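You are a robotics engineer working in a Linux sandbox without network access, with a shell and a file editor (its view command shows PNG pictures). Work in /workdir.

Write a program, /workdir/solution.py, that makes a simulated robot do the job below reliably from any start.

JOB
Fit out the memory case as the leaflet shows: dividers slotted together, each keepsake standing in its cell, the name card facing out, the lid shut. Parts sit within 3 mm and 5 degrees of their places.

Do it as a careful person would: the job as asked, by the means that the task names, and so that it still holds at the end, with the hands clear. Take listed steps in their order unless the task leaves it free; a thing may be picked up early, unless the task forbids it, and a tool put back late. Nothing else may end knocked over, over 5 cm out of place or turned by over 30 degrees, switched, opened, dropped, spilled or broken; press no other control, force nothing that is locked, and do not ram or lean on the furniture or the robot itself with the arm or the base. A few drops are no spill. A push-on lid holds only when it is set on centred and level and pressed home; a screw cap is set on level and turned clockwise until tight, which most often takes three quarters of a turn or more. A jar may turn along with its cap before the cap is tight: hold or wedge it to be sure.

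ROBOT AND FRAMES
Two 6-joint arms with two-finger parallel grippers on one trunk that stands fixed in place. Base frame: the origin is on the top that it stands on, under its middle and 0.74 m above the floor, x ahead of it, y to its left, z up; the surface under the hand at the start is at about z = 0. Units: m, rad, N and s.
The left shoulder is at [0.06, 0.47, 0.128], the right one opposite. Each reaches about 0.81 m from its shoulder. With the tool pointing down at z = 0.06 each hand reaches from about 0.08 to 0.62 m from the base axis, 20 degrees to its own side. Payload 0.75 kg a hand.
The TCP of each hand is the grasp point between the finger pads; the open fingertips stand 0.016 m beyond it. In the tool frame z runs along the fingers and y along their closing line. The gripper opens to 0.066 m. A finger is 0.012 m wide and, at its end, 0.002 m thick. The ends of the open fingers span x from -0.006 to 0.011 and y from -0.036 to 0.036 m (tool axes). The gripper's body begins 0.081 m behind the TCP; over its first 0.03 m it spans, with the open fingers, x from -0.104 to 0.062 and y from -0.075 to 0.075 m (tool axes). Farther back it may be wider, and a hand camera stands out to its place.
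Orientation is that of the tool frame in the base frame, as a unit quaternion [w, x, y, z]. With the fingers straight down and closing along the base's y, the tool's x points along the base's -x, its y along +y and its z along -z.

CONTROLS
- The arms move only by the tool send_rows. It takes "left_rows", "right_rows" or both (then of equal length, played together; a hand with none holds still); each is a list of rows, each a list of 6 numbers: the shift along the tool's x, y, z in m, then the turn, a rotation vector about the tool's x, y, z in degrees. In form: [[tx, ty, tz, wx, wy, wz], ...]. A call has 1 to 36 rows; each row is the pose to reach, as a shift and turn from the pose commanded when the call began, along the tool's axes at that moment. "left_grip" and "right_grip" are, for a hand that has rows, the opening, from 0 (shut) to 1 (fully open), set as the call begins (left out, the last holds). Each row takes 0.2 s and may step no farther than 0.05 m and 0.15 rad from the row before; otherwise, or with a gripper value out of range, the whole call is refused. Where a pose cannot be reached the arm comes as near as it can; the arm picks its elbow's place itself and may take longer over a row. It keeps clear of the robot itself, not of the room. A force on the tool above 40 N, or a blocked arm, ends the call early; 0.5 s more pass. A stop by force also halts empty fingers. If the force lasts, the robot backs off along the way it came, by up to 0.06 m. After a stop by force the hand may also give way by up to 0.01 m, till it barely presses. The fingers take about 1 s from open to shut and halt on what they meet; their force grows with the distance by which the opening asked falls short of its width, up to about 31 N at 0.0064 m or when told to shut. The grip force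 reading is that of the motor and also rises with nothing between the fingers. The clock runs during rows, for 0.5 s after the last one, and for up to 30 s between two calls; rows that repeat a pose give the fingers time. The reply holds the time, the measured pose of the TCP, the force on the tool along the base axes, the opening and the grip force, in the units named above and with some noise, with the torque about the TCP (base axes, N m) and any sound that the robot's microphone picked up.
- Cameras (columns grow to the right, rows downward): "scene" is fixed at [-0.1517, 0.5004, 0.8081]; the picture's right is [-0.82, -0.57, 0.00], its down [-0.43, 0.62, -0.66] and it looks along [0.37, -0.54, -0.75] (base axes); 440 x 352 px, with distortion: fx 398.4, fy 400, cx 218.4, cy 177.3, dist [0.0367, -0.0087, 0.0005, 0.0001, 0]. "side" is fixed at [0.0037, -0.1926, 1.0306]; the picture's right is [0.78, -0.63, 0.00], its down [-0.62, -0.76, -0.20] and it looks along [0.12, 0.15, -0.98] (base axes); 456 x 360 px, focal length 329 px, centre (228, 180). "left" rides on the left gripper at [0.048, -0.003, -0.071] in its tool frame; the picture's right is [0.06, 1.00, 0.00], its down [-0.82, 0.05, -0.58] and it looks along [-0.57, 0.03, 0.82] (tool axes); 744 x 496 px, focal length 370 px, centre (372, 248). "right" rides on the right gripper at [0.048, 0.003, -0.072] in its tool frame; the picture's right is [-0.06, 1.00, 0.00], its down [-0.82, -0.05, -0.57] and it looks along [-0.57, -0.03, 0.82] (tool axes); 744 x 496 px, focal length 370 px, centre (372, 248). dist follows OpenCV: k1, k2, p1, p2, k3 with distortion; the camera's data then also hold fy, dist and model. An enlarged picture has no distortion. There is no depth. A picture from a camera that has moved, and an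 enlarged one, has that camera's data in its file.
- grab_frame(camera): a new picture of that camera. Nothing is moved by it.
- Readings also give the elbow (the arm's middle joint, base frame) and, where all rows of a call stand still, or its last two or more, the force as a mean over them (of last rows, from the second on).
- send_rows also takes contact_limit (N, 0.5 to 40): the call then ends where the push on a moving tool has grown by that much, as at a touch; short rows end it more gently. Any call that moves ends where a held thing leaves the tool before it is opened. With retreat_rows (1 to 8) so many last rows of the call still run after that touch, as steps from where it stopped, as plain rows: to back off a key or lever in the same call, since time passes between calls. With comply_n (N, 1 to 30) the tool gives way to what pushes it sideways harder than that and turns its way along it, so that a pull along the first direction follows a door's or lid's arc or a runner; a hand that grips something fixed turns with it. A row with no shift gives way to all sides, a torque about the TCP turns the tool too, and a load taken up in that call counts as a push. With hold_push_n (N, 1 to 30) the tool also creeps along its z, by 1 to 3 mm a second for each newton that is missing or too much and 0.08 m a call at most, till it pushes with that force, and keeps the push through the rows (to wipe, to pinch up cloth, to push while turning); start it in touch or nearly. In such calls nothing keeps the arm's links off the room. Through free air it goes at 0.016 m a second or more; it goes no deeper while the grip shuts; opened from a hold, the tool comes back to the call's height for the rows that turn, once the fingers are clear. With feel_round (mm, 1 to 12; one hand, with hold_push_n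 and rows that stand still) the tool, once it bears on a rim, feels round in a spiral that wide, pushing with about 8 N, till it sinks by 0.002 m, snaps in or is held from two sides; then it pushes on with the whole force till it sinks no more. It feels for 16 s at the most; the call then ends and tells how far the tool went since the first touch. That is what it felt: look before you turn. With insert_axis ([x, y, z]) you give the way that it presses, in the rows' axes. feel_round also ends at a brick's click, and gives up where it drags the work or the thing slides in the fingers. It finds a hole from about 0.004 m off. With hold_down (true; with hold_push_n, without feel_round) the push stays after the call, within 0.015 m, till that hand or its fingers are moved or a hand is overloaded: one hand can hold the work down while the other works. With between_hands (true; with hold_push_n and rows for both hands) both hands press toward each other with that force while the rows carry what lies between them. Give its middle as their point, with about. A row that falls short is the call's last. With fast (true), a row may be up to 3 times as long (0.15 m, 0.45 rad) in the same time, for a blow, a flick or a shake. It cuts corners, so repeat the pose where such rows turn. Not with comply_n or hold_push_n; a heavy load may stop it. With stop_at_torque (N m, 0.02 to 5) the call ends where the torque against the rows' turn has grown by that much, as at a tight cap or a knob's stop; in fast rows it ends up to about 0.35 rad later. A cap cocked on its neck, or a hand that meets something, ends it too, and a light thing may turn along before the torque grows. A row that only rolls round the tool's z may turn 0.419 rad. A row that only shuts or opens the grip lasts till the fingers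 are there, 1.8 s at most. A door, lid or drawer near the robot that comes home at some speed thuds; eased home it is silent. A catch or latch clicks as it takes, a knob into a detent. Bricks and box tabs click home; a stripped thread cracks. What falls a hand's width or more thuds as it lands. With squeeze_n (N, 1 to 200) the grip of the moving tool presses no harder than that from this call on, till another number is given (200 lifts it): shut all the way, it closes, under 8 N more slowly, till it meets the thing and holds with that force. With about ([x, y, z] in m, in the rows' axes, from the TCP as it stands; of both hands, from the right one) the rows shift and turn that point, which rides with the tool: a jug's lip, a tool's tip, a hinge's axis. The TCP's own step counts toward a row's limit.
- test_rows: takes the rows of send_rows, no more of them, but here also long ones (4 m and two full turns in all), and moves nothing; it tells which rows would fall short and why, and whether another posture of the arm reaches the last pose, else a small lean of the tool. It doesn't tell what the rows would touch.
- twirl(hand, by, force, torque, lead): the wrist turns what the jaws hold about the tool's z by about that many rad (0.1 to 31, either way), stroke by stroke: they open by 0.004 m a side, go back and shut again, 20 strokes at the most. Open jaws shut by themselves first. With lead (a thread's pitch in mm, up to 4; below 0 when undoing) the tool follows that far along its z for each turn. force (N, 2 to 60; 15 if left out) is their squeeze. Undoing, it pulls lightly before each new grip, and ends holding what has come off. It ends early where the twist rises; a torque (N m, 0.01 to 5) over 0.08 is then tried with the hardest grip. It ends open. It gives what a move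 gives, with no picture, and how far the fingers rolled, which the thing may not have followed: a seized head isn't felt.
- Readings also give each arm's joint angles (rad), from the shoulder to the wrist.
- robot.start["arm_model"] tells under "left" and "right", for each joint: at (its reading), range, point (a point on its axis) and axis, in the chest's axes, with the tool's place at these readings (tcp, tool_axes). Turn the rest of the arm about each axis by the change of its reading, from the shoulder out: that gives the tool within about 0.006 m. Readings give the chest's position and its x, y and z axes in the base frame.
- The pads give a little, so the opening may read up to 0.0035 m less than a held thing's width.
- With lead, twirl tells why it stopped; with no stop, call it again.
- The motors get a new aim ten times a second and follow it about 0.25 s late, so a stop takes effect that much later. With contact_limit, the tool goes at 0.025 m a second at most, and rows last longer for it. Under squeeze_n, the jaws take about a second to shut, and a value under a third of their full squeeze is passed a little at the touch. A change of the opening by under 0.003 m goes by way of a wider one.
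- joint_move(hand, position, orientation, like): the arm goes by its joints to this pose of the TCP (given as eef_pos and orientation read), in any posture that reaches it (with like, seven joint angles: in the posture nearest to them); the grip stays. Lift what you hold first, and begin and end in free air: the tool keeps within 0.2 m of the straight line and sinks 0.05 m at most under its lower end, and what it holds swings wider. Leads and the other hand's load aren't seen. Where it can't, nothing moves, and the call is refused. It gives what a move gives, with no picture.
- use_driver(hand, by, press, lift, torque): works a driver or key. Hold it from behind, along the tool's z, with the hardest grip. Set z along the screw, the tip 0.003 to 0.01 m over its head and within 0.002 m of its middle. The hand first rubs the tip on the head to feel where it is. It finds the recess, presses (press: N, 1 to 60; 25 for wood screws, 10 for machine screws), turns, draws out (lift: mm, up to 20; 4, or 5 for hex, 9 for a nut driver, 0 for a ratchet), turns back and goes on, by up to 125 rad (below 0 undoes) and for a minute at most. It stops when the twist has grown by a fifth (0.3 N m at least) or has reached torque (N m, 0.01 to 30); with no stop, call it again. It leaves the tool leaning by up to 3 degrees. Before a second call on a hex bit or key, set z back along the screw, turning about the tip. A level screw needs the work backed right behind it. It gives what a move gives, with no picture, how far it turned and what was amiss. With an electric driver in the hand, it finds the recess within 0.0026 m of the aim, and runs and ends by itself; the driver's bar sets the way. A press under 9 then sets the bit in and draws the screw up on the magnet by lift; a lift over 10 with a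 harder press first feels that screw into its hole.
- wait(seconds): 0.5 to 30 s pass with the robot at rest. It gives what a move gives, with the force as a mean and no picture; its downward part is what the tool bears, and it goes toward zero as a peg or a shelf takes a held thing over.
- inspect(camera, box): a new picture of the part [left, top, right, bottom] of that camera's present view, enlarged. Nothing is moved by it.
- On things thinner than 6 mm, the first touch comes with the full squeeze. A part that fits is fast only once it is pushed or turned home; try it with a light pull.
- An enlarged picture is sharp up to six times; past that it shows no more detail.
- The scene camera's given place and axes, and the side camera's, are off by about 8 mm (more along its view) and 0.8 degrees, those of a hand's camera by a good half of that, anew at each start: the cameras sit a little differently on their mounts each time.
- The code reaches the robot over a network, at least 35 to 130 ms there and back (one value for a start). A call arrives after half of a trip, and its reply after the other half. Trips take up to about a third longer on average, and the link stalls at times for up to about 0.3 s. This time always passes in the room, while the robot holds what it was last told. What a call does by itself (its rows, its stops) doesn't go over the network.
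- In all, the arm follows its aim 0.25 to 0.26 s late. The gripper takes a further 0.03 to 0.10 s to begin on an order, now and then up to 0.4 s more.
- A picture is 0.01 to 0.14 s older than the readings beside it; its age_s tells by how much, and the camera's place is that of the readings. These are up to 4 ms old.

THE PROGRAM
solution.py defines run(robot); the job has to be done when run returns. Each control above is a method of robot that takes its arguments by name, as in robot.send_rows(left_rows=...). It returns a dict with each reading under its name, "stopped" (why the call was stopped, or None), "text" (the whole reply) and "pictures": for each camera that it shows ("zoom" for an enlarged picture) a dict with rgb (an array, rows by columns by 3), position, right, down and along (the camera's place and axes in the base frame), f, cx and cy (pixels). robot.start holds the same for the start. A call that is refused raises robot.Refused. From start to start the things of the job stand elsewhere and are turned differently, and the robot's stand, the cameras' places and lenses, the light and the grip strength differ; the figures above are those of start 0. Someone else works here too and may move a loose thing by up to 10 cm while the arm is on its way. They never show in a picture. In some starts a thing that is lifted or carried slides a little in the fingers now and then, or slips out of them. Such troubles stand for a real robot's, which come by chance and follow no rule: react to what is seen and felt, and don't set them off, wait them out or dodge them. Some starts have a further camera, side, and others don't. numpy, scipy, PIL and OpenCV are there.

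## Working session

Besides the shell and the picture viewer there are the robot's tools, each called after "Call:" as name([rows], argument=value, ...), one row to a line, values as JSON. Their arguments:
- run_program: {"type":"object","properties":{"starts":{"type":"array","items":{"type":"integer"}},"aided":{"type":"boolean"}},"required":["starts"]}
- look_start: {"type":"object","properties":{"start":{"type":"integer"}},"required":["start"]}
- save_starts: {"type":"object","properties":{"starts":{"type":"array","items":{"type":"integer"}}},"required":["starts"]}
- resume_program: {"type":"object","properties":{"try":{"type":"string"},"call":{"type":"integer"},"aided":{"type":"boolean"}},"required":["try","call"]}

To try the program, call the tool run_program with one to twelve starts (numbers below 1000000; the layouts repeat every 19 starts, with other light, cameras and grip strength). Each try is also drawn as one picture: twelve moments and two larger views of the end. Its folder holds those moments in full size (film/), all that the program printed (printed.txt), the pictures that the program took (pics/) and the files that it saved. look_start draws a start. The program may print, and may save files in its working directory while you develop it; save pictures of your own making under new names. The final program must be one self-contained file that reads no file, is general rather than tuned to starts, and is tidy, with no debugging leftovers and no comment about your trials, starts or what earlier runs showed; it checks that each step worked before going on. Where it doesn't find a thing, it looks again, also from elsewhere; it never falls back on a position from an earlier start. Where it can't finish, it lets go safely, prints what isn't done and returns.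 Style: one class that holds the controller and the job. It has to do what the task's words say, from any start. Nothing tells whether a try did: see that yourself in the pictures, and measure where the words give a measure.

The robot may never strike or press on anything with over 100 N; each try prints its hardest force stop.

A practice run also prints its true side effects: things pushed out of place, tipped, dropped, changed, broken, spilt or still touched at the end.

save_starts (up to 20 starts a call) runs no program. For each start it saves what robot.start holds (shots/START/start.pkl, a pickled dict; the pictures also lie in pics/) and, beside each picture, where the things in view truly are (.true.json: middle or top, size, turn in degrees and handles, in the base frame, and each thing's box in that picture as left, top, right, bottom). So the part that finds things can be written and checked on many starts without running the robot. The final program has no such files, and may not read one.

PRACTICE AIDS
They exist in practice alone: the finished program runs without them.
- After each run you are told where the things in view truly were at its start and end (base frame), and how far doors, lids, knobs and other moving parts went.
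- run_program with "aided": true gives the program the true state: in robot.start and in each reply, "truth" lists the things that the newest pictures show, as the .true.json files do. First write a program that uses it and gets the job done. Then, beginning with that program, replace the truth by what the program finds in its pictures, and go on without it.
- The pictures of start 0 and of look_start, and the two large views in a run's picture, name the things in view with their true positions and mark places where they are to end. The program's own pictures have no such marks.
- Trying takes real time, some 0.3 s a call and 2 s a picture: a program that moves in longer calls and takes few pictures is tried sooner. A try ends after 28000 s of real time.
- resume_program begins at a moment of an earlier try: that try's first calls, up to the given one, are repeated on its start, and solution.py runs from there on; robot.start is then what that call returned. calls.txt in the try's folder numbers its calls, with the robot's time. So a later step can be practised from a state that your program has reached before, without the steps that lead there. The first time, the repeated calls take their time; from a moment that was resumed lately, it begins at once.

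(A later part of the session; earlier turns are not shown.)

```bash
cd /workdir && cat src/45_things.py src/50_parts.py
```

```text
    # ------------------------------------------------------------ finding loose things

    @staticmethod
    def tones(rgb):
        """Log brightness, log red to green and log blue to green."""
        r, g, b = np.moveaxis(np.log(rgb + 8), -1, 0)
        return np.stack([np.log((rgb.mean(-1) + 8) / 200), r - g, b - g], -1).astype(np.float32)

    def patch(self, view, ignore, around=None):
        """The view, or its part round a point, at about a pixel and a half to the millimetre, with what the model expects there."""
        corner, size, scale = np.zeros(2), view.size, 0.7
        if around is not None:
            uv, depth = self.project(view, around)
            scale, size = min(1.6 / MM * depth / view.f, 1), np.full(2, 0.1 * view.f / max(depth, 0.05))
            corner = uv - size / 2
        uv = corner + np.stack(np.meshgrid(*[np.arange(int(n * scale)) / scale for n in size]), -1)
        part = NS(T=view.T, f=view.f * scale, centre=(view.centre - corner) * scale)
        tones = self.tones(self.read_at(cv2.GaussianBlur(view.rgb, (0, 0), 0.45 / scale), uv)) - self.arms[view.camera].tint
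        detail = np.abs(tones[..., 0] - cv2.GaussianBlur(tones[..., 0], (0, 0), 1.6))
        part.tones = np.dstack([tones, np.log(cv2.medianBlur(cv2.medianBlur(detail, 5), 5) + 0.01)])
        rays = self.rays(view, uv[::2, ::2] + 0.5 / scale)
        depth, _, colour = self.cast(view.T[:3, 3], rays.reshape(-1, 3), ignore)
        model = np.c_[self.tones(colour), np.minimum(depth, 9)].astype(np.float32).reshape(*rays.shape[:2], 4)
        model = model.repeat(2, 0).repeat(2, 1)[:len(uv), :uv.shape[1]]
        part.expected, part.depth = model[..., :3], model[..., 3] * (self.read_at(view.fingers, uv, 1) == 0)
        return part

    def white_balance(self, view):
        """Learns a camera's colour cast and brightness from the mat."""
        part = self.patch(view, [])
        mat = (np.abs(part.expected - self.tones(np.array(MAT))).max(2) < 0.01) & (part.depth > 0)
        self.arms[view.camera].tint += np.median((part.tones[..., :3] - part.expected)[mat], axis=0)

    @staticmethod
    def paint_odds(part):
        """For each paint, the log odds that a pixel shows it and not what the model expects."""
        def density(off, width):
            return 0.025 / np.prod(width, -1) * (1 + ((off / width) ** 2).sum(-1) / 6) ** -5
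        plain = 0
        for move in ((0, 0), (2, 0), (-2, 0), (0, 2), (0, -2)):
            off = part.tones - np.dstack([np.roll(part.expected, move, (0, 1)) - [0.1, 0, 0], np.full(part.depth.shape, -3.6)])
            hue = 0.04 + 0.025 * np.maximum(-part.tones[..., 0], 0)
            plain = np.maximum(plain, density(off, np.dstack([np.where(off[..., 0] < 0, 0.6, 0.35), hue, hue, 0.8 + 0 * hue])))
        return [np.clip(np.log((density(part.tones - mean, np.array(width)) + 0.08) / (plain + 0.08)), -3, 3).astype(np.float32)
                for mean, width in PAINTS.values()]

    def likeness(self, part, form, poses, fine=True):
        """For each pose of a keepsake: its paints' odds summed over the area that shows, that area, and the area with nothing in the way."""
        surface, R, p = form.fine if fine else form.rough, poses[:, :3, :3], poses[:, None, :3, 3]
        sight = (part.T[:3, 3] - p) @ R - surface.points
        sight /= np.linalg.norm(sight, axis=2, keepdims=True)
        area = np.maximum(np.einsum("nmk,mk->nm", sight, surface.normals), 0) / MM ** 2
        if fine:
            Q = surface.points + sight.mean(0) * np.array([1, 2, 4, 6, 9, 13])[:, None, None] * MM
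            area *= (np.linalg.norm(Q[..., :2], axis=2) > np.interp(Q[..., 2], *form.outline.T[::-1], 0, 0) - 0.2 * MM).all(0)
        uv, depth = self.project(part, surface.points @ R.transpose(0, 2, 1) + p)
        shown = area * (cv2.remap(part.depth, uv.astype(np.float32), None, cv2.INTER_NEAREST) > depth - 3 * MM)
        total = sum((self.read_at(part.odds[k], uv[:, surface.paint == k]) * shown[:, surface.paint == k]).sum(1)
                    for k in set(surface.paint))
        return total, shown.sum(1), area.sum(1)

    def standing(self, form, X):
        """Poses of a keepsake that stands at x, y on the board. Right at the mat's edge it leans if the third number is positive."""
        x, y = X[:, :2].T / MM
        out = np.array([MAT_X[0] - x, x - MAT_X[1], MAT_Y[0] - y, y - MAT_Y[1]])
        off_mat = out.max(0) > np.where(X[:, 2] > 0, -5, 3)
        z, tilt = (np.interp(out.max(0) * MM, form.leaning[:, 0], form.leaning[:, k]) for k in (1, 2))
        axis = np.array([[0, -1, 0], [0, 1, 0], [1, 0, 0], [-1, 0, 0]])[out.argmax(0)]
        poses = np.tile(np.eye(4), (len(X), 1, 1))
        poses[:, :3, :3] = Rotation.from_rotvec(axis * (tilt * off_mat)[:, None]).as_matrix()
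        poses[:, :3, 3] = np.c_[X[:, :2], np.where(off_mat, z, np.where((abs(x) < 80) & (abs(y) < 110), FLOOR_Z, MAT_Z) * MM)]
        return self.bodies["board"].T @ poses

    def fit_keepsake(self, view, name, poses_of, mean, width):
        """Searches round mean for the numbers whose pose fits the picture best. None if that keepsake is not there."""
        form = KEEPSAKES[name][0]
        part = self.patch(view, [name], apply(poses_of(np.array([mean]))[0], [0, 0, form.height / 2]))
        part.odds = self.paint_odds(part)
        for step in range(8):
            X = mean + self.random.standard_normal((300 if step < 2 else 50, len(mean))) * width
            elite = X[np.argsort(-self.likeness(part, form, poses_of(X), step >= 2)[0])[:8]]
            mean, width = elite.mean(0), 1.1 * elite.std(0) + 0.3 * np.array(width)
        T = poses_of(mean[None])
        total, shown, whole = (value[0] for value in self.likeness(part, form, T))
        nearby = T.repeat(150, 0)
        nearby[:, :2, 3] += self.random.normal(0, 3 * MM, (150, 2))
        rival = max(self.likeness(part, other, nearby, False)[0].max() for other, _ in KEEPSAKES.values() if other is not form)
        self.fit_note = name, total, total / max(shown, 1), shown / max(whole, 1), rival
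        return T[0] if total > max(0.85 * shown, 1.03 * rival, 200) and shown > 0.4 * whole else None

    def fit_standing(self, view, name, near, width):
        start = np.r_[apply(inv(self.bodies["board"].T), near)[:2], 0]
        return self.fit_keepsake(view, name, lambda X: self.standing(KEEPSAKES[name][0], X), start, [width, width, 1])

    def spot(self, view, names):
        """Looks for the named things anywhere in a view; those that it shows become bodies."""
        if "lid" in names:
            self.spot_lid(view)
        names = [name for name in names if name in KEEPSAKES]
        X = np.array(np.meshgrid(np.arange(-330, 400, 5), np.arange(-550, 550, 5), 1)).reshape(3, -1).T * MM
        X = X[self.in_sight(view, apply(self.bodies["board"].T, X * [1, 1, 20]))]
        if not names or not len(X):
            return
        part = self.patch(view, names)
        part.odds = self.paint_odds(part)
        for name in names:
            form = KEEPSAKES[name][0]
            poses = self.standing(form, X)
            hint = cv2.GaussianBlur(np.max([part.odds[k] for k in set(form.fine.paint)], 0) * (part.depth > 0), (0, 0), 4)
            uv = self.project(part, poses[:, :3, 3] + [0, 0, form.height / 2])[0]
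            poses = poses[np.argsort(-self.read_at(hint, uv[None], -3)[0])[:1500]]
            total = self.likeness(part, form, poses, fine=False)[0]
            for _ in range(4):
                near = poses[total.argmax(), :3, 3]
                if total.max() < 250:
                    break
                total[np.linalg.norm(poses[:, :3, 3] - near, axis=1) < 0.025] = 0
                T = self.fit_standing(view, name, near, 4 * MM)
                if T is not None and not self.on_lid(T) and self.room(
                        np.c_[apply(T, [[0, 0, 0.012]]), form.radius - 7 * MM], [name, "board"]) > 0:
                    self.add_body(name, form, T)
                    break

    def sight(self, hand, name):
        """Measures a loose thing from close by. Returns how far it is from where it was thought to be."""
        body = self.bodies[name]
        before = body.T
        if name == "lid":
            view = self.look(hand, {name: spread([2, 2, 0.7], [0.5, 0.5, 1], body.T)})
            seen = view.support is not None and view.support[name][0] > 0.75
        else:
            view = self.look(hand)
            body.T = self.fit_standing(view, name, before[:3, 3], 3 * MM)
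            seen = body.T is not None
        if not seen:
            del self.bodies[name]
            self.spot(view, [name])
            self.find([name], before[:3, 3])
        return np.linalg.norm(self.bodies[name].T[:3, 3] - before[:3, 3]) + (not seen)

    def in_sight(self, view, P, T=None):
        """Which points lie near enough in the open part of a view."""
        uv, depth = self.project(view, P, T)
        clear = cv2.dilate(view.fingers, np.ones((25, 25), np.uint8), borderValue=1)
        near = np.linalg.norm(P - (view.T if T is None else T)[:3, 3], axis=1) < 0.42
        return (self.read_at(clear, uv[None], 1)[0] == 0) & (depth > 0.02) & near

    def find(self, names, near=None):
        if self.explore(names, near):
            raise Trouble(f"the {names[0]} is nowhere to be seen")

    def explore(self, names, near=None):
        """Looks over the table, each time where least has been seen, until the named things are found. Returns the rest."""
        def missing():
            return [name for name in names if name not in self.bodies]
        if not missing():
            return []
        ground = np.array(np.meshgrid(np.arange(-280, 301, 20), np.arange(-440, 421, 20), 20)).reshape(3, -1).T * MM
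        ground = apply(self.bodies["board"].T, ground)
        unseen = np.array([self.room(np.array([[*p, 0]]), ["case", "lid", *KEEPSAKES]) > 0 for p in ground], float)
        if near is not None:
            unseen *= np.exp(-np.linalg.norm(ground - near, axis=1) / 0.06)
        places, covers = [], []
        for hand, arm in self.arms.items():
            view, side = self.hand_view(hand, self.robot.start["pictures"][hand]), -np.sign(arm.point[0, 1])
            view.fingers = self.finger_pixels(view, FULL_OPEN)
            for bearing, radius, yaw, pitch in itertools.product(range(0, 101, 20), (0.28, 0.38, 0.48), (-40, 0, 40), (-25, -8)):
                p = np.r_[arm.point[0, :2], 0.21] + rot([0, 0, side * bearing * DEG]) @ [radius, 0, 0]
                places.append((hand, tool(p, side * bearing + yaw, pitch)))
                covers.append(self.in_sight(view, ground, places[-1][1] @ arm.mount))
        covers, looks = np.array(covers, float), 0
        while missing() and looks < 20 and covers.any():
            parked = np.array([self.is_parked(hand) for hand, _ in places])
            best = (covers @ unseen * np.where(parked, 0.5, 1)).argmax()
            hand, T = places[best]
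            cover, covers[best] = covers[best].copy(), 0
            q = self.posture(hand, T)
            if q is None or self.room(self.hull(hand, T, q, FULL_OPEN)) < 0.02:
                continue
            self.park(OTHER[hand])
            self.travel(hand, T)
            view, looks = self.look(hand), looks + 1
            self.spot(view, missing())
            eye = view.T[:3, 3]
            unseen *= 1 - 0.4 * cover
            unseen[self.in_sight(view, ground) & (self.cast(eye, ground - eye)[0] > 0.96)] *= 0.1
        return missing()

    # ------------------------------------------------------------ dividers and card

    def survey_board(self):
        """Calibrates the hand cameras, finds the board and takes a first fix of both arms on it."""
        pictures = self.robot.start["pictures"]
        calibrated = {hand: self.calibrate(hand, self.make_view(hand, pictures[hand])) for hand in HANDS}
        board = self.find_board([self.hand_view(camera, picture) if camera in HANDS else self.make_view(camera, picture)
                                 for camera, picture in pictures.items()])
        self.add_body("board", board_shape(), board, sure=True)
        self.add_body("case", case_shape(), board, sure=True, doubt=self.case_play())
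        for name, (form, place) in FIXTURES.items():
            self.add_body(name, form, board @ place)
        for name, (form, stand, _) in PARTS.items():
            self.add_body(name, form, board @ stand, sure=True)
        for hand in HANDS:
            side = np.sign(self.arms[hand].point[0, 1])
            for out, bearing in ((0.13, -25), (0.08, -35), (0.18, -15), (0.1, -10)):
                self.travel(hand, self.viewpoint(hand, apply(board, [0, out * side, 0]), bearing * side, 0.08, 0.27, rise=-8))
                if not calibrated[hand]:
                    calibrated[hand] = self.calibrate(hand, self.snap(hand))
                view = self.snap(hand)
                if self.locate(view, least=0.72):
                    break
            else:
                raise Trouble("the board is not where it seemed to be")
            self.white_balance(view)
            self.spot(view, [name for name in ("lid", *KEEPSAKES) if name not in self.bodies])
            self.park(hand)

    def plan_part(self, name):
        """Which hand takes a flat part, how it holds it, and the part's pose in the case."""
        part, case = self.bodies[name], self.bodies["case"]
        depth = 5 * MM if part.shape is CARD else 17 * MM
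        options = []
        for hand in HANDS:
            for pitch in (0, 8, 14, 20, 26):
                for yaw in (90, -90):
                    for flip in (0,) if part.shape is CARD else (0, 180):
                        hold = tool((0, 0, part.shape.hi[:, 2].max() - depth), yaw, pitch) @ at(-4, 0, -15)
                        seat = PARTS[name][2] @ at(0, 0, 0, flip)
                        places = [part.T] + [case.T @ seat @ turn([tilt * DEG, 0, 0]) for tilt in (-3, 3)]
                        postures = [self.posture(hand, raised(T @ hold, up)) for T in places for up in (0, 0.05)]
                        if all(q is not None for q in postures):
                            options.append((pitch / 10 + max(abs(q[5]) for q in postures), len(options), hand, hold, seat))
        if not options:
            raise Trouble(f"no hand can take the {name} to its place")
        return min(options)[2:]

    def take_part(self, hand, name, hold):
        part, arm = self.bodies[name], self.arms[hand]
        if self.apart(self.hull(hand, part.T @ hold, self.posture(hand, part.T @ hold), 0), self.present_hull(OTHER[hand])) < 0.04:
            self.park(OTHER[hand])
        self.travel(hand, raised(part.T @ hold, 0.04))
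        view = self.look(hand, {name: spread([0.6, 1, 0.02], [0.02, 0.7, 0.3], part.T)})
        if view.support is None or view.support[name][0] < 0.5:
            raise Trouble(f"the {name} is not in its stand")
        arm.grip = 0.3
        self.move(hand, raised(part.T @ hold, 0.026), **{hand + "_grip": arm.grip})
        self.settle(hand, raised(part.T @ hold, 0.026), 2 * MM)
        self.move(hand, part.T @ hold, speed=0.012)
        self.settle(hand, part.T @ hold, tries=3)
        self.take_hold(hand, name, [0, 0, 0])
        print("   grasp", part.width, self.now[hand + "_grasp_force"], mm(delta(part.grasp, inv(hold))))
        self.move(hand, raised(self.where(hand), 0.02), speed=0.008, free=False)

    def watch(self, hand, name, doubt, least=0.6):
        """This hand looks at a part near the case. True if the part was seen."""
        corners = np.array(np.meshgrid([-0.09, 0.09], [-0.12, 0.12], [0.01, 0.07])).reshape(3, -1).T
        view = self.look(hand, {name: doubt}, apply(self.bodies["case"].T, corners))
        return view.support is not None and view.support[name][0] > least

    def measure_part(self, hand, name):
        """Finds a held flat part: its own hand's camera shows its plane, the other one its place in that plane."""
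        part, arm = self.bodies[name], self.arms[hand]
        view = self.look(hand)
        before, sup = part.grasp, None
        if view.support is not None:
            part.T = view.T @ inv(arm.mount) @ part.grasp
            if part.shape is not CARD:
                sup = self.match(view, {name: spread([1, 0.02, 0.02], [0.02, 0.02, 0.7], part.T)}, [name])[1][name]
        expected = part.T
        for slack in (1, 3):
            if self.watch(OTHER[hand], name, spread([0.15, 2 * slack, 2 * slack], [2 * slack, 0.1, 0.05], part.T)):
                part.grasp = inv(self.where(hand)) @ part.T
                print("      own", np.round(sup or 0, 2), "change", mm(delta(inv(before) @ part.grasp, np.eye(4))), "y", round(part.grasp[1, 3] * 1000, 2))
                return
            part.T = expected
        raise Trouble(f"the {name} is not seen in the hand")

    def feet(self, name, seat):
        """How far the two lower corners of a flat part are from their places: sideways, lengthwise and upwards."""
        part = self.bodies[name]
        corners = np.array([[0, s * part.shape.hi[:, 1].max(), part.shape.lo[:, 2].min()] for s in SIGNS])
        off = apply(inv(self.bodies["case"].T @ seat) @ part.T, corners) - corners
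        print("      ", (off * 1000).round(1).tolist(), self.now["left_ft_force"], self.now["right_ft_force"], "call", self.robot.n, "view", self.nv)
        return off / MM

    def holding(self, name, seat, height, along=0, side=0, lean=0):
        """The tool's pose that puts a flat part's lower corners so many mm off their places (one value, or one for each)."""
        part = self.bodies[name]
        length, foot = 2 * part.shape.hi[:, 1].max() / MM, part.shape.lo[:, 2].min()
        height, side = np.ones(2) * height, np.ones(2) * side
        tilt = turn([np.diff(height)[0] / length, lean * DEG, -np.diff(side)[0] / length])
        middle = at(side.mean(), along, height.mean() + foot / MM)
        return self.bodies["case"].T @ seat @ middle @ tilt @ pose((0, 0, -foot)) @ inv(part.grasp)

    def lower_divider(self, hand, name, seat):
        """Leads a divider past the rim and past the ribs or slots; where it catches, lifts it and tries anew."""
        rim, gate = RIM_Z - FLOOR_Z, 25.3 if self.bodies[name].shape is LONG else 15

        def place(*args, **options):
            return self.holding(name, seat, *args, **options)
        for attempt in range(12):
            self.measure_part(hand, name)
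            side, _, height = self.feet(name, seat).T
            s = SIGNS[attempt % 2]
            if height.max() > rim - 2.5:
                print("   rim")
                slope = -4.5 * s * np.array(SIGNS)
                self.move(hand, place(rim + 8 + slope, -3 * s), speed=0.006)
                self.settle(hand, place(rim + 8 + slope, -3 * s), 1.2 * MM, 3)
                self.move(hand, place(rim + slope, -3 * s), place(rim + slope, 4 * s), place(rim - 6, 4 * s), place(rim - 7),
                          speed=0.003, free=False)
            elif height.max() > gate - 2.5 or np.abs(side).max() > 4:
                print("   gate")
                self.move(hand, place(gate + 3), speed=0.005, free=False)
                self.settle(hand, place(gate + 3), 0.6 * MM, 3)
                sweep = [place(gate - 3 - 3 * k / 6, side=2 * s * np.sin((k + np.array([-0.4, 0.4])) * np.pi / 3)) for k in range(1, 7)]
                self.move(hand, place(gate - 3), *sweep, place(gate - 7), speed=0.0025, free=False)
            elif height.max() > 1.2:
                print("   home")
                self.move(hand, place(-3), speed=0.005, free=False)
            else:
                return
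        raise Trouble(f"the {name} does not go in")

    def lower_card(self, hand, name, seat):
        """Slides the card down the case's wall until its foot is in the holder."""
        mouth = 31.9 - FLOOR_Z

        def place(*args, **options):
            return self.holding(name, seat, *args, lean=-2, **options)
        for attempt in range(7):
            self.measure_part(hand, name)
            side, _, height = self.feet(name, seat).T
            if height.max() < mouth - 2.5 and side.mean() > -2.2:
                return
            s = SIGNS[attempt % 2]
            self.move(hand, place(max(height.max() + 2, mouth + 5), side=-7), speed=0.006, free=False)
            self.move(hand, place(mouth + 5, side=-5), speed=0.008)
            self.settle(hand, place(mouth + 4, side=-3), 0.8 * MM, 3)
            sweep = [place(mouth - 2 - 0.7 * k, 2.2 * s * np.sin(k * np.pi / 3), 3) for k in range(7)]
            self.move(hand, place(mouth + 3, side=3), *sweep, speed=0.003, free=False)
        raise Trouble(f"the {name} does not go in")

    def fit_part(self, name):
        part, case = self.bodies[name], self.bodies["case"]
        hand, hold, seat = self.plan_part(name)
        other, goal = OTHER[hand], case.T @ seat
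        hover = raised(goal @ hold, 0.049)
        avoid = [self.hull(hand, T, self.posture(hand, T), 0.02) for T in (hover, goal @ hold)]
        ends = np.array([[0, s * part.shape.hi[:, 1].max(), z] for s in SIGNS for z in (0, 0.055)])
        self.take_part(hand, name, hold)
        self.travel(other, self.vantage(other, apply(goal, ends), avoid, goal[:3, 0]))
        self.travel(hand, hover, height=hover[2, 3] + 0.006, speed=0.025)
        (self.lower_card if part.shape is CARD else self.lower_divider)(hand, name, seat)
        self.release(hand, 0.016)
        part.T = case.T @ seat
        seen = self.watch(other, name, spread([0.4, 0.7, 0.5], [0.3, 0.7, 0.2], part.T))
        if not seen or np.abs(self.feet(name, seat)).max() > 2.5:
            raise Trouble(f"the {name} does not sit in its place")
        part.seat, part.sure = seat, part.shape is not CARD
```

```bash
cd /workdir && cat src/60_keepsakes.py src/70_lid.py src/80_job.py src/90_tail.py; echo ------; cat tmp/dev.py tmp/aid.py tmp/e7.py tmp/off.py tmp/t10.py tmp/lay.py tmp/ed.py tmp/tr.py
```

```text
    # ------------------------------------------------------------ keepsakes

    def in_case(self, T):
        return (np.abs((inv(self.bodies["case"].T) @ T)[:2, 3]) < [0.084, 0.114]).all()

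    def best_hold(self, hand, name, place, pitch, taking):
        """The best way to have a keepsake in the fingers at a place: its cost and the tool's pose in the keepsake's frame."""
        form, options = self.bodies[name].shape, []
        least, rolls = (form.width + 3 * MM, [0, -2.5, 2.5, -5, 5]) if self.in_case(place) else (form.width + 9 * MM, [0])
        for yaw in range(0, 360, 15):
            askew = max(abs(np.sin(yaw * DEG)) - 0.26, 0) * self.in_case(place)
            for roll in rolls if askew < 0.5 else []:
                hold = tool((0, 0, form.tip + 4 * MM), yaw, pitch, roll) @ at(-3.5, 0, -11)
                T = place @ hold
                if self.room(self.gripper_hull(T, least), [name]) < -0.5 * MM:
                    continue
                spare = min(self.room(self.gripper_hull(T @ at(0, 0, -7), least + 10 * MM), [name]), 8 * MM)
                wrist = abs((heading(T) / DEG - self.bearing(hand, T[:3, 3])) % 360 - 180)
                lean = np.arccos(np.clip(-T[2, 2], -1, 1)) / DEG
                options.append((wrist / 100 + lean / 20 + abs(roll) / 6 + 8 * askew - spare / (4 * MM), len(options), hold))
        for cost, _, hold in sorted(options):
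            T = place @ hold
            for P in (T, T @ at(0, 0, -HOVER) if taking else raised(T, 0.03), raised(T, CARRY_HEIGHT - T[2, 3])):
                q = self.posture(hand, P)
                if q is None or self.room(self.hull(hand, P, q, least)[len(FINGER_HULL) * 2:]) < 8 * MM:
                    break
            else:
                return cost, hold
        return None

    def plan_carry(self, name, start, goal, pitches):
        """The hand and its two holds that take a keepsake from start to goal, or None."""
        options = []
        for pitch in pitches:
            if options and min(options)[0] < abs(pitch) / 10 - 2.5:
                break
            for hand in HANDS:
                take = self.best_hold(hand, name, start, pitch, True)
                put = take and self.best_hold(hand, name, goal, pitch, False)
                if put:
                    options.append((take[0] + put[0], len(options), hand, take[1], put[1]))
        return min(options)[2:] if options else None

    def plan_keepsake(self, name):
        """The next leg of a keepsake's way: to its cell, or else to a free spot from which a hand can take it there."""
        body, cell = self.bodies[name], self.bodies["case"].T @ KEEPSAKES[name][1]
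        plan = self.plan_carry(name, body.T, cell, CELL_PITCHES)
        if plan:
            return (*plan, cell)
        spots = [self.bodies["board"].T @ at(*spot) for spot in FREE_SPOTS]
        for spot in sorted(spots, key=lambda T: np.linalg.norm(T[:3, 3] - body.T[:3, 3])):
            if self.room(np.array([[*spot[:2, 3], 0.05, 0]]) + [[0, 0, z, 0] for z in (0, -0.012)], [name, "board"]) > 0.04:
                plan = self.plan_carry(name, body.T, spot, CELL_PITCHES + (35, -35, 45, -45))
                if plan and self.plan_carry(name, spot, cell, CELL_PITCHES):
                    return (*plan, spot)
        raise Trouble(f"no hand can take the {name} to its cell")

    def come_over(self, name, plan):
        """Brings a hand over a loose thing, anew if the thing turns out to be elsewhere. Returns the plan for it."""
        for _ in range(6):
            self.find([name])
            hand, hold, *rest = plan(name)
            self.park(OTHER[hand])
            self.travel(hand, self.bodies[name].T @ hold @ at(0, 0, -HOVER), CARRY_HEIGHT)
            if self.sight(hand, name) < 6 * MM:
                self.move(hand, self.bodies[name].T @ hold @ at(0, 0, -30))
                self.settle(hand, self.bodies[name].T @ hold @ at(0, 0, -30), 2 * MM)
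                if self.sight(hand, name) < 3 * MM:
                    return (hand, hold, *rest)
        raise Trouble(f"the {name} is never where it was seen")

    def opening_for(self, name, T, width):
        """How wide the fingers may open round a thing of that width, with the tool at T."""
        widths = width + np.array([13, 10, 8, 6, 4.5]) * MM
        return next((w for w in widths if self.room(self.gripper_hull(T, w), [name, "board"]) > 1.5 * MM), widths[-1])

    def take_round(self, hand, name, hold, width, **options):
        """Takes a keepsake or the lid's knob, which is that wide, and lifts it off."""
        T, arm = self.bodies[name].T @ hold, self.arms[hand]
        self.set_grip(hand, self.opening_for(name, T, width))
        self.move(hand, T, speed=0.01)
        self.settle(hand, T, tries=3)
        off = delta(self.where(hand), T)
        found = self.take_hold(hand, name, apply(hold, [0, 0, 11 * MM]) * [0, 0, 1], **options)
        print("   grasp", round(found * 1000, 1), "of", round(width * 1000, 1), self.now[hand + "_grasp_force"], mm(off), "call", self.robot.n)
        if abs(found - width + MM) > 5 * MM:
            arm.held = None
            raise Trouble(f"the {name} is not between the fingers")
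        self.move(hand, raised(self.where(hand), 0.012), speed=0.006, free=False)

    def put_keepsake(self, hand, name, goal, hold):
        """Stands the held keepsake at goal; the fingers open only once it bears on the floor."""
        body, T = self.bodies[name], goal @ hold
        self.travel(hand, raised(T, CARRY_HEIGHT - T[2, 3]), CARRY_HEIGHT, speed=0.028)
        before = self.bodies["case"].T
        view = self.look(hand)
        print("   above", view.support is not None, round(self.now[hand + "_opening"] * 1000, 1), "view", self.nv)
        if self.in_case(goal):
            goal = self.bodies["case"].T @ inv(before) @ goal
        T[:3, 3] += goal[:3, 3] - (T @ body.grasp)[:3, 3]
        self.move(hand, raised(T, 0.036), speed=0.01)
        self.settle(hand, raised(T, 0.036), 1.5 * MM, 3)
        for _ in range(3):
            self.move(hand, raised(T, 3 * MM), speed=0.007)
            self.settle(hand, raised(T, 3 * MM), 0.8 * MM, 3)
            self.move(hand, raised(T, -1.5 * MM), speed=0.003, free=False)
            print("   put", mm(delta(self.where(hand), T)), self.now[hand + "_ft_force"], "call", self.robot.n)
            if np.linalg.norm(delta(self.where(hand), T)[:2]) < 1.1 * MM:
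                break
        self.release(hand, self.opening_for(name, self.where(hand), body.shape.width))
        body.T = goal

    def off_seat(self, name):
        """How far a thing is from its place in the case."""
        return np.linalg.norm((inv(self.bodies["case"].T @ SEATS[name]) @ self.bodies[name].T)[:3, 3])

    def stand_keepsake(self, name):
        """Carries a keepsake, again if need be, until it is seen standing in the middle of its cell."""
        for allowed in (2, 2, 2.2, 2.4, 2.6):
            hand, take, put, goal = self.come_over(name, self.plan_keepsake)
            self.take_round(hand, name, take, self.bodies[name].shape.width, squeeze_n=15)
            self.put_keepsake(hand, name, goal, put)
            self.sight(hand, name)
            print("   off", round(self.off_seat(name) * 1000, 1))
            if self.off_seat(name) < allowed * MM:
                self.bodies[name].seat = inv(self.bodies["case"].T) @ self.bodies[name].T
                return
        raise Trouble(f"the {name} does not stand in the middle of its cell")

    # ------------------------------------------------------------ lid

    def plan_lid(self, name):
        """Which hand takes the lid's knob, how it holds it, and the lid's pose on the case."""
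        lid, case, options = self.bodies[name], self.bodies["case"], []
        seat = min((SEATS[name] @ at(0, 0, 0, flip) for flip in (0, 180)), key=lambda T: np.linalg.norm(delta(case.T @ T, lid.T)[3:]))
        for pitch, hand, yaw in itertools.product((0, 8, 14, 20, 26), HANDS, range(0, 360, 15)):
            if options and min(options)[0] < pitch / 10:
                break
            hold = tool((0, 0, 20 * MM), yaw, pitch) @ at(-3.5, 0, -9)
            places = [raised(T @ hold, up) for T in (lid.T, case.T @ seat) for up in (0.065, 0)]
            postures = [self.posture(hand, T) for T in places]
            if all(q is not None and self.room(self.hull(hand, T, q, FULL_OPEN), [name]) > 4 * MM for T, q in zip(places, postures)):
                options.append((pitch / 10 + max(abs(q[5]) for q in postures), len(options), hand, hold, seat))
        if not options:
            raise Trouble("no hand can take the lid to the case")
        return min(options)[2:]

    def measure_lid(self, hand, seat):
        """Finds the lid with the given hand's camera. Returns how far its corners are from their places, in mm."""
        lid = self.bodies["lid"]
        expected = lid.T
        for slack in (1, 3):
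            if self.watch(hand, "lid", spread(1.5 * slack, [1.5 * slack, 1.5 * slack, 0.7 * slack], lid.T), 0.7):
                corners = np.array([[x * 0.084, y * 0.114, 0] for x in SIGNS for y in SIGNS])
                off = (apply(inv(self.bodies["case"].T @ seat) @ lid.T, corners) - corners) / MM
                print("      ", off.round(1).tolist(), self.now["left_ft_force"], self.now["right_ft_force"], "call", self.robot.n, "view", self.nv)
                return off
            lid.T = expected
        raise Trouble("the lid is not seen over the case")

    def lower_lid(self, hand, seat):
        """Dips one corner of the lid's lip into the case, slides it against both walls there, and levels the lid."""
        lid = self.bodies["lid"]

        def place(height, shift=0, dip=0):
            return (self.bodies["case"].T @ seat @ at(x * shift, y * shift, height)
                    @ turn([-y * dip / 114, x * dip / 84, 0]) @ inv(lid.grasp))
        for x, y in [(1, 1), (-1, -1), (1, -1), (-1, 1)] * 2:
            off = self.measure_lid(OTHER[hand], seat)
            print("      change", mm(delta(inv(lid.grasp) @ inv(self.where(hand)) @ lid.T, np.eye(4))))
            lid.grasp = inv(self.where(hand)) @ lid.T
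            if np.abs(off[:, 2]).max() < 1.8 and np.abs(off).max() < 2.6:
                return
            self.move(hand, place(18, -3, 3), speed=0.006)
            self.settle(hand, place(18, -3, 3), 1 * MM, 3)
            self.move(hand, place(3, -3, 3), speed=0.003, free=False)
            self.move(hand, place(1, 4, 3), place(-2, 3, 1), place(-4), speed=0.002, free=False)
        raise Trouble("the lid does not go in")

    def shut_lid(self, name):
        hand, hold, seat = self.come_over(name, self.plan_lid)
        other, goal = OTHER[hand], self.bodies["case"].T @ seat
        self.take_round(hand, name, hold, 0.0224)
        hover = raised(goal @ hold, 0.022)
        avoid = [self.hull(hand, T, self.posture(hand, T), 0.03) for T in (hover, goal @ hold)]
        self.travel(hand, hover, hover[2, 3] + 0.004, speed=0.022)
        self.travel(other, self.vantage(other, apply(goal, LID.sole * [0.75, 0.75, 3]), avoid))
        self.lower_lid(hand, seat)
        self.release(hand, 0.04)
        if np.abs(self.measure_lid(other, seat)).max() > 2.8:
            raise Trouble("the lid does not sit in its place")

    # ------------------------------------------------------------ the job

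    def let_go(self):
        """Sets down what the hands hold and lifts them clear."""
        for hand, arm in self.arms.items():
            T = self.where(hand)
            if arm.held:
                drop = next((dz for dz in np.arange(0, 0.3, MM) if self.room(self.load_hull(hand, raised(T, -dz)), [arm.held]) < 0), 0)
                self.move(hand, raised(T, -drop - 2 * MM), speed=0.008, free=False)
            if arm.held or T[2, 3] < 0.075:
                self.release(hand, self.now[hand + "_opening"] + 8 * MM)
            elif arm.grip < 1:
                self.set_grip(hand, FULL_OPEN, squeeze_n=200)

    def do_step(self, name):
        """Does one step of the leaflet; after a mishap it clears the hands and begins that step anew."""
        step = self.fit_part if name in PARTS else self.stand_keepsake if name in KEEPSAKES else self.shut_lid
        for tries_left in range(3, -1, -1):
            try:
                return step(name)
            except Trouble as trouble:
                if not tries_left:
                    raise
                print(f"Trying again: {trouble}.")
                self.let_go()

    def run(self):
        to_do = list(STEPS)
        try:
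            self.survey_board()
            self.explore(["lid", *KEEPSAKES])
            while to_do:
                self.do_step(to_do[0])
                to_do.pop(0)
        except (Trouble, self.robot.Refused) as trouble:
            print(f"Stopped: {trouble}. Not done: {', '.join(to_do)}.")
        try:
            self.let_go()
            for hand in HANDS:
                self.park(hand)
        except (Trouble, self.robot.Refused) as trouble:
            print(f"The hands are not parked: {trouble}.")


def run(robot):
    MemoryCaseJob(robot).run()
------
import pickle, os, time, traceback
np.set_printoptions(precision=2, suppress=True, linewidth=200)
def mm(d): d = np.asarray(d); return np.r_[d[:3] * 1000, d[3:] / DEG].round(2)
def draw(v, label=''):
    im = np.clip(v.rgb[..., ::-1], 0, 255).astype(np.uint8).copy()
    cs, _ = cv2.findContours(v.hidden, cv2.RETR_LIST, cv2.CHAIN_APPROX_NONE); cv2.drawContours(im, cs, -1, (255, 0, 255), 1)
    S = getattr(v, 'samples', None)
    if S is not None:
        for p, t, ok in zip(S.uv, S.tangent, S.found):
            cv2.line(im, tuple((((p - t) + .5) * 16 - 8).astype(int)), tuple((((p + t) + .5) * 16 - 8).astype(int)), (0, 255, 0) if ok else (0, 0, 255), 1, cv2.LINE_AA, 4)
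    for P, c in getattr(v, 'marks', []):
        cv2.polylines(im, [(np.asarray(P) * 16).astype(np.int32)], True, c, 1, cv2.LINE_AA, 4)
    im = np.ascontiguousarray(im[::-1, ::-1]) if v.camera in HANDS else im
    cv2.putText(im, label, (4, 14), 0, .5, (0, 255, 255), 1)
    return im
class Counter:
    def __init__(s, robot): s.r = robot; s.start = robot.start; s.truth = {t["name"]: t for t in robot.start.get("truth", [])}; s.fresh = set(); s.n = 0; s.Refused = robot.Refused; s.log = []
    def __getattr__(s, k):
        def f(**a):
            s.n += 1; r = getattr(s.r, k)(**a)
            if k == 'send_rows' and (r['stopped'] or 'out of reach' in r['text']):
                print(f'   [call {s.n} ended early: {r["stopped"]}', *[l for l in r['text'].split('\n') if 'reach' in l], ']')
            snd = [l for l in r['text'].split('\n') if 'sound' in l.lower() or 'heard' in l.lower()]
            if snd: print(f'   [call {s.n}]', snd)
            if r.get('pictures') and 'truth' in r: s.truth.update({t['name']: t for t in r['truth']}); s.fresh = {t['name'] for t in r['truth']}
            s.log.append((s.n, k, a, {x: y for x, y in r.items() if x != 'pictures'}))
            return r
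        return f
class Dev(MemoryCaseJob):
    nv = 0; last = None
    def __init__(s, robot):
        super().__init__(Counter(robot)); s.t0 = time.time(); s.fixlog = []
    def flush(s):
        v = s.last
        if v is None: return
        cv2.imwrite(f'v{v.number:03d}.jpg', draw(v, f'{v.number} {v.camera} call {v.call} {getattr(s, "stage", "")}'), [1, 92])
        s.last = None
    def hand_view(s, hand, picture):
        s.flush(); v = super().hand_view(hand, picture); s.nv += 1; v.number = s.nv; v.call = s.robot.n; s.last = v
        d = dict(vars(v)); d['rgb'] = cv2.imencode('.png', v.rgb.astype(np.uint8))[1]; d['hidden'] = cv2.imencode('.png', v.hidden)[1]; d['fingers'] = cv2.imencode('.png', v.fingers)[1]
        pickle.dump((d, s.state()), open(f'v{v.number:03d}.pkl', 'wb'))
        return v
    def learn(s, hand, q, error, cov):
        s.fixlog.append((hand, q, error, cov, s.misreading(hand, q, True), s.arms[hand].aim, s.nv, s.arms[hand].held)); super().learn(hand, q, error, cov)
    def state(s):
        d = {k: v for k, v in vars(s).items() if k not in ('robot', 'last', 'fixlog', 'bodies', 'arms', 'now', 't0')}
        d['truth'] = dict(s.robot.truth); d['fresh'] = s.robot.fresh
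        d['now'] = {k: v for k, v in s.now.items() if k != 'pictures'}
        d['bodies'] = {n: {k: v for k, v in vars(b).items() if k != 'shape'} for n, b in s.bodies.items()}
        d['arms'] = {h: {k: v for k, v in vars(a).items() if k != 'gain'} for h, a in s.arms.items()}
        return d
    def finish(s):
        s.flush(); pickle.dump((s.fixlog, s.robot.log), open('log.pkl', 'wb'))
        print('calls', s.robot.n, 'views', s.nv, 'robot time', s.now['time'], 'real', round(time.time() - s.t0))
def run(robot):
    pickle.dump(robot.start, open('start.pkl', 'wb'))
    j = Dev(robot)
    try: main(j)
    except Exception: print(traceback.format_exc())
    j.finish()
def true_pose(t,o,board):
    "pose of a keepsake's base in my world from truth t; o = true board origin"
    p=np.array(t['centre'])-o; h=t['size'][2]
    if t['tilt']:
        out=np.array([MAT_X[0]*MM-p[0],p[0]-MAT_X[1]*MM,MAT_Y[0]*MM-p[1],p[1]-MAT_Y[1]*MM]); d=np.array([[-1,0,0],[1,0,0],[0,-1,0],[0,1,0]])[out.argmax()]
        R=rot(np.cross([0,0,1],d)*t['tilt']*DEG); return board@pose(p-R[:,2]*h/2,R)
    z=min((0,MAT_Z*MM,FLOOR_Z*MM),key=lambda z:abs(z-p[2]+h/2))
    return board@pose([p[0],p[1],z])
KN={'lighthouse':'model lighthouse','sand jar':'little sand jar','shell':'sea urchin shell','compass':'pocket compass','pebble':'beach pebble','buoy':'model buoy','reel':'kite string reel','larch cone':'larch cone','film tub':'green-topped film tub'}
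def origin(j):
    L=[t for t in j.robot.start['truth'] if t['name']=='long divider']
    if not L: return np.array([.265,-.015,0])
    return np.array([min(t['centre'][0] for t in L)+.080,L[0]['centre'][1]-.260,0])
def tpose(j,n): return true_pose(j.robot.truth[KN[n]],origin(j),j.bodies['board'].T)
def terr(j,n):
    "true minus believed position (mm), from the aided truth"
    if n not in j.bodies: return None
    try:
        if n in KN:
            if KN[n] not in j.robot.fresh: return 'unseen'
            return mm(delta(tpose(j,n),j.bodies[n].T))[:3].round(1).tolist(),'tilt',j.robot.truth[KN[n]]['tilt']
        if n=='lid':
            t=j.robot.truth['glazed lid']; p=apply(j.bodies['board'].T,np.array(t['centre'])-origin(j))
            return ((p-apply(j.bodies[n].T,[0,0,.01525]))*1000).round(1).tolist(),'tilt',t['tilt']
    except KeyError: return ''
def _sight(j,hand,name):
    j.fit_note=None; d=MemoryCaseJob.sight(j,hand,name)
    f=j.fit_note
    print(f'   sight v{j.nv} moved {d*1000:.1f}',f and np.round(f[1:],2).tolist(),terr(j,name),'' if getattr(j.last,'support',1) else 'UNLOCATED'); return d
def _spot(j,view,names):
    names=list(names); MemoryCaseJob.spot(j,view,names)
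    print(f'   spot v{j.nv} {view.camera}','' if getattr(view,'support',1) else 'UNLOCATED',[(n,terr(j,n)) for n in names if n in j.bodies])
def _step(j,name):
    j.stage=name; print(name,'call',j.robot.n,'t',j.now['time']); return MemoryCaseJob.do_step(j,name)
Dev.sight=_sight; Dev.spot=_spot; Dev.do_step=_step
def main(j): j.run()
# offline: rebuild a job from a saved view
import sys; sys.path.insert(0,'/workdir/tmp')
from dbg import *
class Fake:
    def __init__(s,start): s.start=start
def forms(n):
    if n=='board': return board_shape()
    if n=='case': return case_shape()
    if n in PARTS: return PARTS[n][0]
    if n=='lid': return LID
    if n in FIXTURES: return FIXTURES[n][0]
    if n in KEEPSAKES: return KEEPSAKES[n][0]
    return None
def load(run,k,cls=MemoryCaseJob):
    j=cls(Fake(pickle.load(open(f'/workdir/runs/{run}/start.pkl','rb'))))
    d,st=pickle.load(open(f'/workdir/runs/{run}/v{k:03d}.pkl','rb'))
    v=NS(**d); v.rgb=cv2.imdecode(d['rgb'],1).astype(np.float32); v.hidden=cv2.imdecode(d['hidden'],0)
    if 'fingers' in d: v.fingers=cv2.imdecode(d['fingers'],0)
    j.now=st['now']; j.st=st
    for n,b in st['bodies'].items(): j.bodies[n]=NS(**{'seat':None,'width':0,**b}); j.bodies[n].shape=forms(n)
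    for h,a in st['arms'].items():
        vars(j.arms[h]).update(a); arm=j.arms[h]
        if arm.fixes: arm.gain=np.linalg.inv(j.kinship(arm.fixes,arm.fixes)+block_diag(*[f.covariance for f in arm.fixes]))
    return j,v
import sys; sys.path.insert(0,'/workdir/tmp')
from off import *; from lay import layout,KN
exec(open('/workdir/tmp/tp.py').read())
def world(s):
    j=MemoryCaseJob(Fake(pickle.load(open(f'/workdir/shots/{s}/start.pkl','rb')))); o,d=layout(s); B=pose(o)
    j.add_body('board',board_shape(),B); j.add_body('case',case_shape(),B)
    for n,(f,T) in FIXTURES.items(): j.add_body(n,f,B@T)
    for n,(f,st,seat) in PARTS.items(): j.add_body(n,f,B@st)
    t=d['glazed lid']; j.add_body('lid',LID,pose([*t['centre'][:2],.006],rot([0,0,(t['yaw']+90)*DEG])))
    for n,k in KN.items(): j.add_body(k,KEEPSAKES[k][0],true_pose(d[n],o,B),sure=False)
    return j
def eul(h): return Rotation.from_matrix(h[:3,:3]@np.diag([-1,1,-1])).as_euler('ZYX',degrees=True)
if __name__=='__main__':
  for s in map(int,sys.argv[1:]):
    j=world(s); t0=time.time(); line=f'{s:2d}'; case=j.bodies['case']
    for n in STEPS:
      line+=f' | {n[:4]}'
      try:
        if n in PARTS:
            hand,hold,seat=j.plan_part(n); goal=case.T@seat; part=j.bodies[n]; line+=f' {hand[0]} p{-eul(hold)[1]:.0f}'
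            hover=raised(goal@hold,.049); avoid=[j.hull(hand,T,j.posture(hand,T),.02) for T in (hover,goal@hold)]
            ends=np.array([[0,s_*part.shape.hi[:,1].max(),z] for s_ in SIGNS for z in (0,.055)])
            part.T=goal; j.vantage(OTHER[hand],apply(goal,ends),avoid,goal[:3,0])
        elif n=='lid':
            hand,hold,seat=j.plan_lid(n); goal=case.T@seat; line+=f' {hand[0]} p{-eul(hold)[1]:.0f} y{eul(hold)[0]:.0f}'
            j.arms[hand].held='lid'; j.bodies[n].grasp=inv(hold)
            hover=raised(goal@hold,.022); avoid=[j.hull(hand,T,j.posture(hand,T),.03) for T in (hover,goal@hold)]
            j.bodies[n].T=raised(goal,.022)
            V=j.vantage(OTHER[hand],apply(goal,LID.sole*[.75,.75,3]),avoid); line+=f' {((V@MOUNT["left"])[:3,3]-goal[:3,3]).round(2)}'
        else:
          g=case.T@SEATS[n]
          for leg in range(2):
            *p,goal=j.plan_keepsake(n)
            e=[eul(h) for h in p[1:]]
            line+=f' {p[0][0]} p{-e[0][1]:.0f} {e[0][0]:.0f}>{e[1][0]:.0f}'+(f' r{e[1][2]:.0f}' if abs(e[1][2])>1 else '')
            j.bodies[n].T=goal
            if np.allclose(goal,g): break
            line+=f' VIA{(inv(j.bodies["board"].T)@goal)[:2,3]*1000}'
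      except Trouble as e: line+=' NONE '+str(e)
      j.bodies[n].T=case.T@SEATS[n]
    print(line,round(time.time()-t0),flush=True)
import sys; sys.path.insert(0,'/workdir/tmp')
from dbg import *
KN={'model lighthouse':'lighthouse','little sand jar':'sand jar','sea urchin shell':'shell','pocket compass':'compass','beach pebble':'pebble','model buoy':'buoy','kite string reel':'reel','larch cone':'larch cone','green-topped film tub':'film tub'}
def layout(s):
    T=truth(s)+truth(s+19) if s<19 else truth(s)
    d={}
    for t in T: d.setdefault(t['name'],t)
    L=[t for t in T if t['name']=='long divider']
    x=min(t['centre'][0] for t in L)+.080; y=L[0]['centre'][1]-.260
    return np.array([x,y,0]),d
if __name__=='__main__':
    im=np.full((1000,1300,3),255,np.uint8)
    def px(x,y): return (int(650-y*1000*1.0),int(480-x*1000*1.0))
    def rect(x0,x1,y0,y1,c): cv2.rectangle(im,px(x0/1000,y0/1000),px(x1/1000,y1/1000),c,1)
    rect(*MAT_X,*MAT_Y,(0,150,0)); rect(-84,84,-114,114,(0,0,100)); rect(207,350,-200,216,(100,100,100)); rect(9,177,151,379,(0,0,100))
    for x in (-80,-33): rect(x-2,x+2,155,365,(0,100,200)); rect(x-2,x+2,-305,-155,(200,100,0))
    rect(19,21,-220,-170,(0,0,0))
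    for s in range(19):
        o,d=layout(s); line=f'{s:2d} o={o[:2]} '
        for n,k in KN.items():
            if n in d:
                p=np.array(d[n]['centre'])-o; t=d[n]['tilt']
                line+=f' {k[:3]}({p[0]*1000:4.0f},{p[1]*1000:4.0f}{"/"+str(t) if t else ""})'
                cv2.circle(im,px(*p[:2]),15,(0,0,255) if t else (200,0,0),1); cv2.putText(im,str(s),tuple(np.array(px(*p[:2]))+[-7,4]),0,.35,(0,0,0),1)
            else: line+=f' {k[:3]}(?)'
        p=np.array(d['glazed lid']['centre'])-o; line+=f" lid({p[0]*1000:.0f},{p[1]*1000:.0f},{d['glazed lid']['yaw']},t{d['glazed lid']['tilt']})"
        print(line)
        for c,r in (((0,0),.053),((.06,.47),.115),((.06,-.47),.115)): cv2.circle(im,px(c[0]-o[0],c[1]-o[1]),int(r*1000),(170,170,170),1)
    cv2.imwrite('/workdir/tmp/a.png',im)
def sub(f,a,b,cnt=1):
    f='/workdir/'+f; s=open(f).read(); assert a in s,(f,a); open(f,'w').write(s.replace(a,b,cnt))
def cut(f,a,b,new):
    "replace from a up to (not including) b; b None = end"
    f='/workdir/'+f; s=open(f).read(); i=s.index(a); k=len(s) if b is None else s.index(b,i+1); open(f,'w').write(s[:i]+new+s[k:])
import pickle,sys
sys.path.insert(0,'/workdir/tmp')
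from off import *
run,key,a0,a1=sys.argv[1],sys.argv[2],int(sys.argv[3]),int(sys.argv[4])
f,log=pickle.load(open(f'/workdir/runs/{run}/log.pkl','rb'))
for n,k,a,r in log:
    if a0<=n<=a1:
        h='left' if 'left_rows' in a else 'right'
        t=[t for t in r.get('truth',[]) if key in t['name']]
        print(n,k[:4],h[0],len(a.get(h+'_rows',[])),r.get('time'),r.get(h+'_eef_pos'),r.get(h+'_opening'),r.get(h+'_ft_force'),[(x['centre'],x['tilt'],x['yaw']) for x in t],r.get('stopped') or '')
```

```bash
cd /workdir && cat tmp/dbg.py tmp/tp.py; for s in 2 3 11 18; do echo "== $s"; tail -12 runs/016_start$s/printed.txt; done
```

```text
import sys; sys.path.insert(0,'/workdir/tmp')
from job import *
import pickle,json,glob,time
np.set_printoptions(precision=3,suppress=True,linewidth=200)
def draw(v,S=None,z=1,gain=1.0):
    im=np.clip(v.rgb[...,::-1]*gain,0,255).astype(np.uint8)
    cs,_=cv2.findContours(v.hidden,cv2.RETR_LIST,cv2.CHAIN_APPROX_NONE); im=im.copy(); cv2.drawContours(im,cs,-1,(255,0,255),1)
    im=cv2.resize(im,None,fx=z,fy=z,interpolation=cv2.INTER_CUBIC)
    S=getattr(v,'samples',None) if S is None else S
    if S is not None:
        for p,t,ok in zip(S.uv,S.tangent,S.found):
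            cv2.line(im,tuple((((p-t*1.2)+.5)*z*16-8).astype(int)),tuple((((p+t*1.2)+.5)*z*16-8).astype(int)),(0,255,0) if ok else (0,0,255),1,cv2.LINE_AA,4)
    return np.ascontiguousarray(im[::-1,::-1]) if v.camera in HANDS else im
def sheet(ims,out,cols=3,scale=1.0):
    ims=[cv2.resize(i,None,fx=scale,fy=scale,interpolation=cv2.INTER_AREA) for i in ims]
    H=max(i.shape[0] for i in ims); W=max(i.shape[1] for i in ims); M=np.zeros((H*((len(ims)+cols-1)//cols),W*cols,3),np.uint8)
    for k,i in enumerate(ims): M[k//cols*H:k//cols*H+i.shape[0],k%cols*W:k%cols*W+i.shape[1]]=i
    cv2.imwrite(out,M)
def truth(s):
    T={}
    for f in sorted(glob.glob(f'/workdir/shots/{s}/pics/*.true.json')):
        for t in json.load(open(f))['things']: T[(t['name'],tuple(t['centre']))]=t
    return list(T.values())
def mm(d): d=np.asarray(d); return np.r_[d[:3]*1000,d[3:]/DEG].round(2)
def true_pose(t,o,board):
    "pose of a keepsake's base in my world from truth t; o = true board origin"
    p=np.array(t['centre'])-o; h=t['size'][2]
    if t['tilt']:
        out=np.array([MAT_X[0]*MM-p[0],p[0]-MAT_X[1]*MM,MAT_Y[0]*MM-p[1],p[1]-MAT_Y[1]*MM]); d=np.array([[-1,0,0],[1,0,0],[0,-1,0],[0,1,0]])[out.argmax()]
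        R=rot(np.cross([0,0,1],d)*t['tilt']*DEG); return board@pose(p-R[:,2]*h/2,R)
    z=min((0,MAT_Z*MM,FLOOR_Z*MM),key=lambda z:abs(z-p[2]+h/2))
    return board@pose([p[0],p[1],z])
== 2
   sight v59 moved 0.1 [2089.68, 2.89, 1.0, 981.67] ([-0.3, 0.0, 0.0], 'tilt', 0) 
   grasp 33.6 of 34.6 12.7 [ 0.61  0.1   1.05  0.04 -0.01  0.09] call 195
   above True 33.6 view 60
   put [ 0.31 -0.34  0.25 -0.11 -0.07 -0.09] [0.0, -0.2, -0.3] call 204
   sight v61 moved 0.6 [2254.93, 2.9, 1.0, 1021.43] ([-0.7, 0.5, 0.0], 'tilt', 0) 
   off 118.1
Trying again: the left hand has no clear way.
Trying again: the left hand has no clear way.
Trying again: the left hand has no clear way.
Stopped: the left hand has no clear way. Not done: shell, compass, pebble, buoy, reel, larch cone, film tub, name card, lid.
The hands are not parked: the left hand has no clear way.
calls 208 views 61 robot time 313.0 real 533
== 3
   above True 28.8 view 91
   put [ 0.05  0.92  0.25  0.25 -0.14 -0.1 ] [-2.9, -3.1, 4.3] call 375
   sight v92 moved 1.0 [1309.81, 2.18, 1.0, 224.34] ([-0.2, 0.4, 0.0], 'tilt', 0) 
   off 1.0
film tub call 379 t 558.2
   spot v93 right  []
Trying again: the right hand has no clear way.
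Trying again: the right hand has no clear way.
Trying again: the right hand has no clear way.
Stopped: the right hand has no clear way. Not done: film tub, name card, lid.
The hands are not parked: the right hand has no clear way.
calls 381 views 101 robot time 569.0 real 894
== 11
   sight v58 moved 0.2 [1917.71, 2.69, 1.0, 649.24] ([0.4, -0.1, 0.0], 'tilt', 0) 
   grasp 33.5 of 34.6 13.1 [ 0.19 -2.19  3.26 -0.41 -0.32 -0.11] call 196
   above True 33.5 view 59
   put [ 0.53  0.04 -0.08 -0.05 -0.14  0.19] [4.9, -5.2, 4.5] call 204
   sight v60 moved 1.3 [2226.42, 2.88, 1.0, 1155.4] ([-0.3, 0.7, 0.0], 'tilt', 0) 
   off 155.0
Trying again: the left hand has no clear way.
Trying again: the left hand has no clear way.
Trying again: the left hand has no clear way.
Stopped: the left hand has no clear way. Not done: shell, compass, pebble, buoy, reel, larch cone, film tub, name card, lid.
The hands are not parked: the left hand has no clear way.
calls 208 views 60 robot time 299.1 real 512
== 18
   sight v53 moved 0.4 [814.52, 1.57, 1.0, -239.95] ([-0.3, 0.0, 0.4], 'tilt', 19) 
   sight v54 moved 0.3 [792.05, 1.57, 1.0, -220.51] ([-0.4, -0.2, 0.4], 'tilt', 19) 
   grasp 21.2 of 20.8 14.5 [ 0.08  0.24 -0.42 -0.07  0.33 -0.08] call 157
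   above True 21.2 view 55
   put [ 0.14  0.56 -0.72  0.05 -0.04  0.04] [-1.3, -0.5, 6.6] call 165
   sight v56 moved 2.3 [786.41, 1.53, 1.0, -383.33] ([-0.2, 0.8, 0.0], 'tilt', 0) 
   off 253.4
Trying again: the left hand cannot reach there.
Trying again: the left hand cannot reach there.
Trying again: the left hand cannot reach there.
Stopped: the left hand cannot reach there. Not done: lighthouse, sand jar, shell, compass, pebble, buoy, reel, larch cone, film tub, name card, lid.
calls 171 views 56 robot time 273.0 real 462
```

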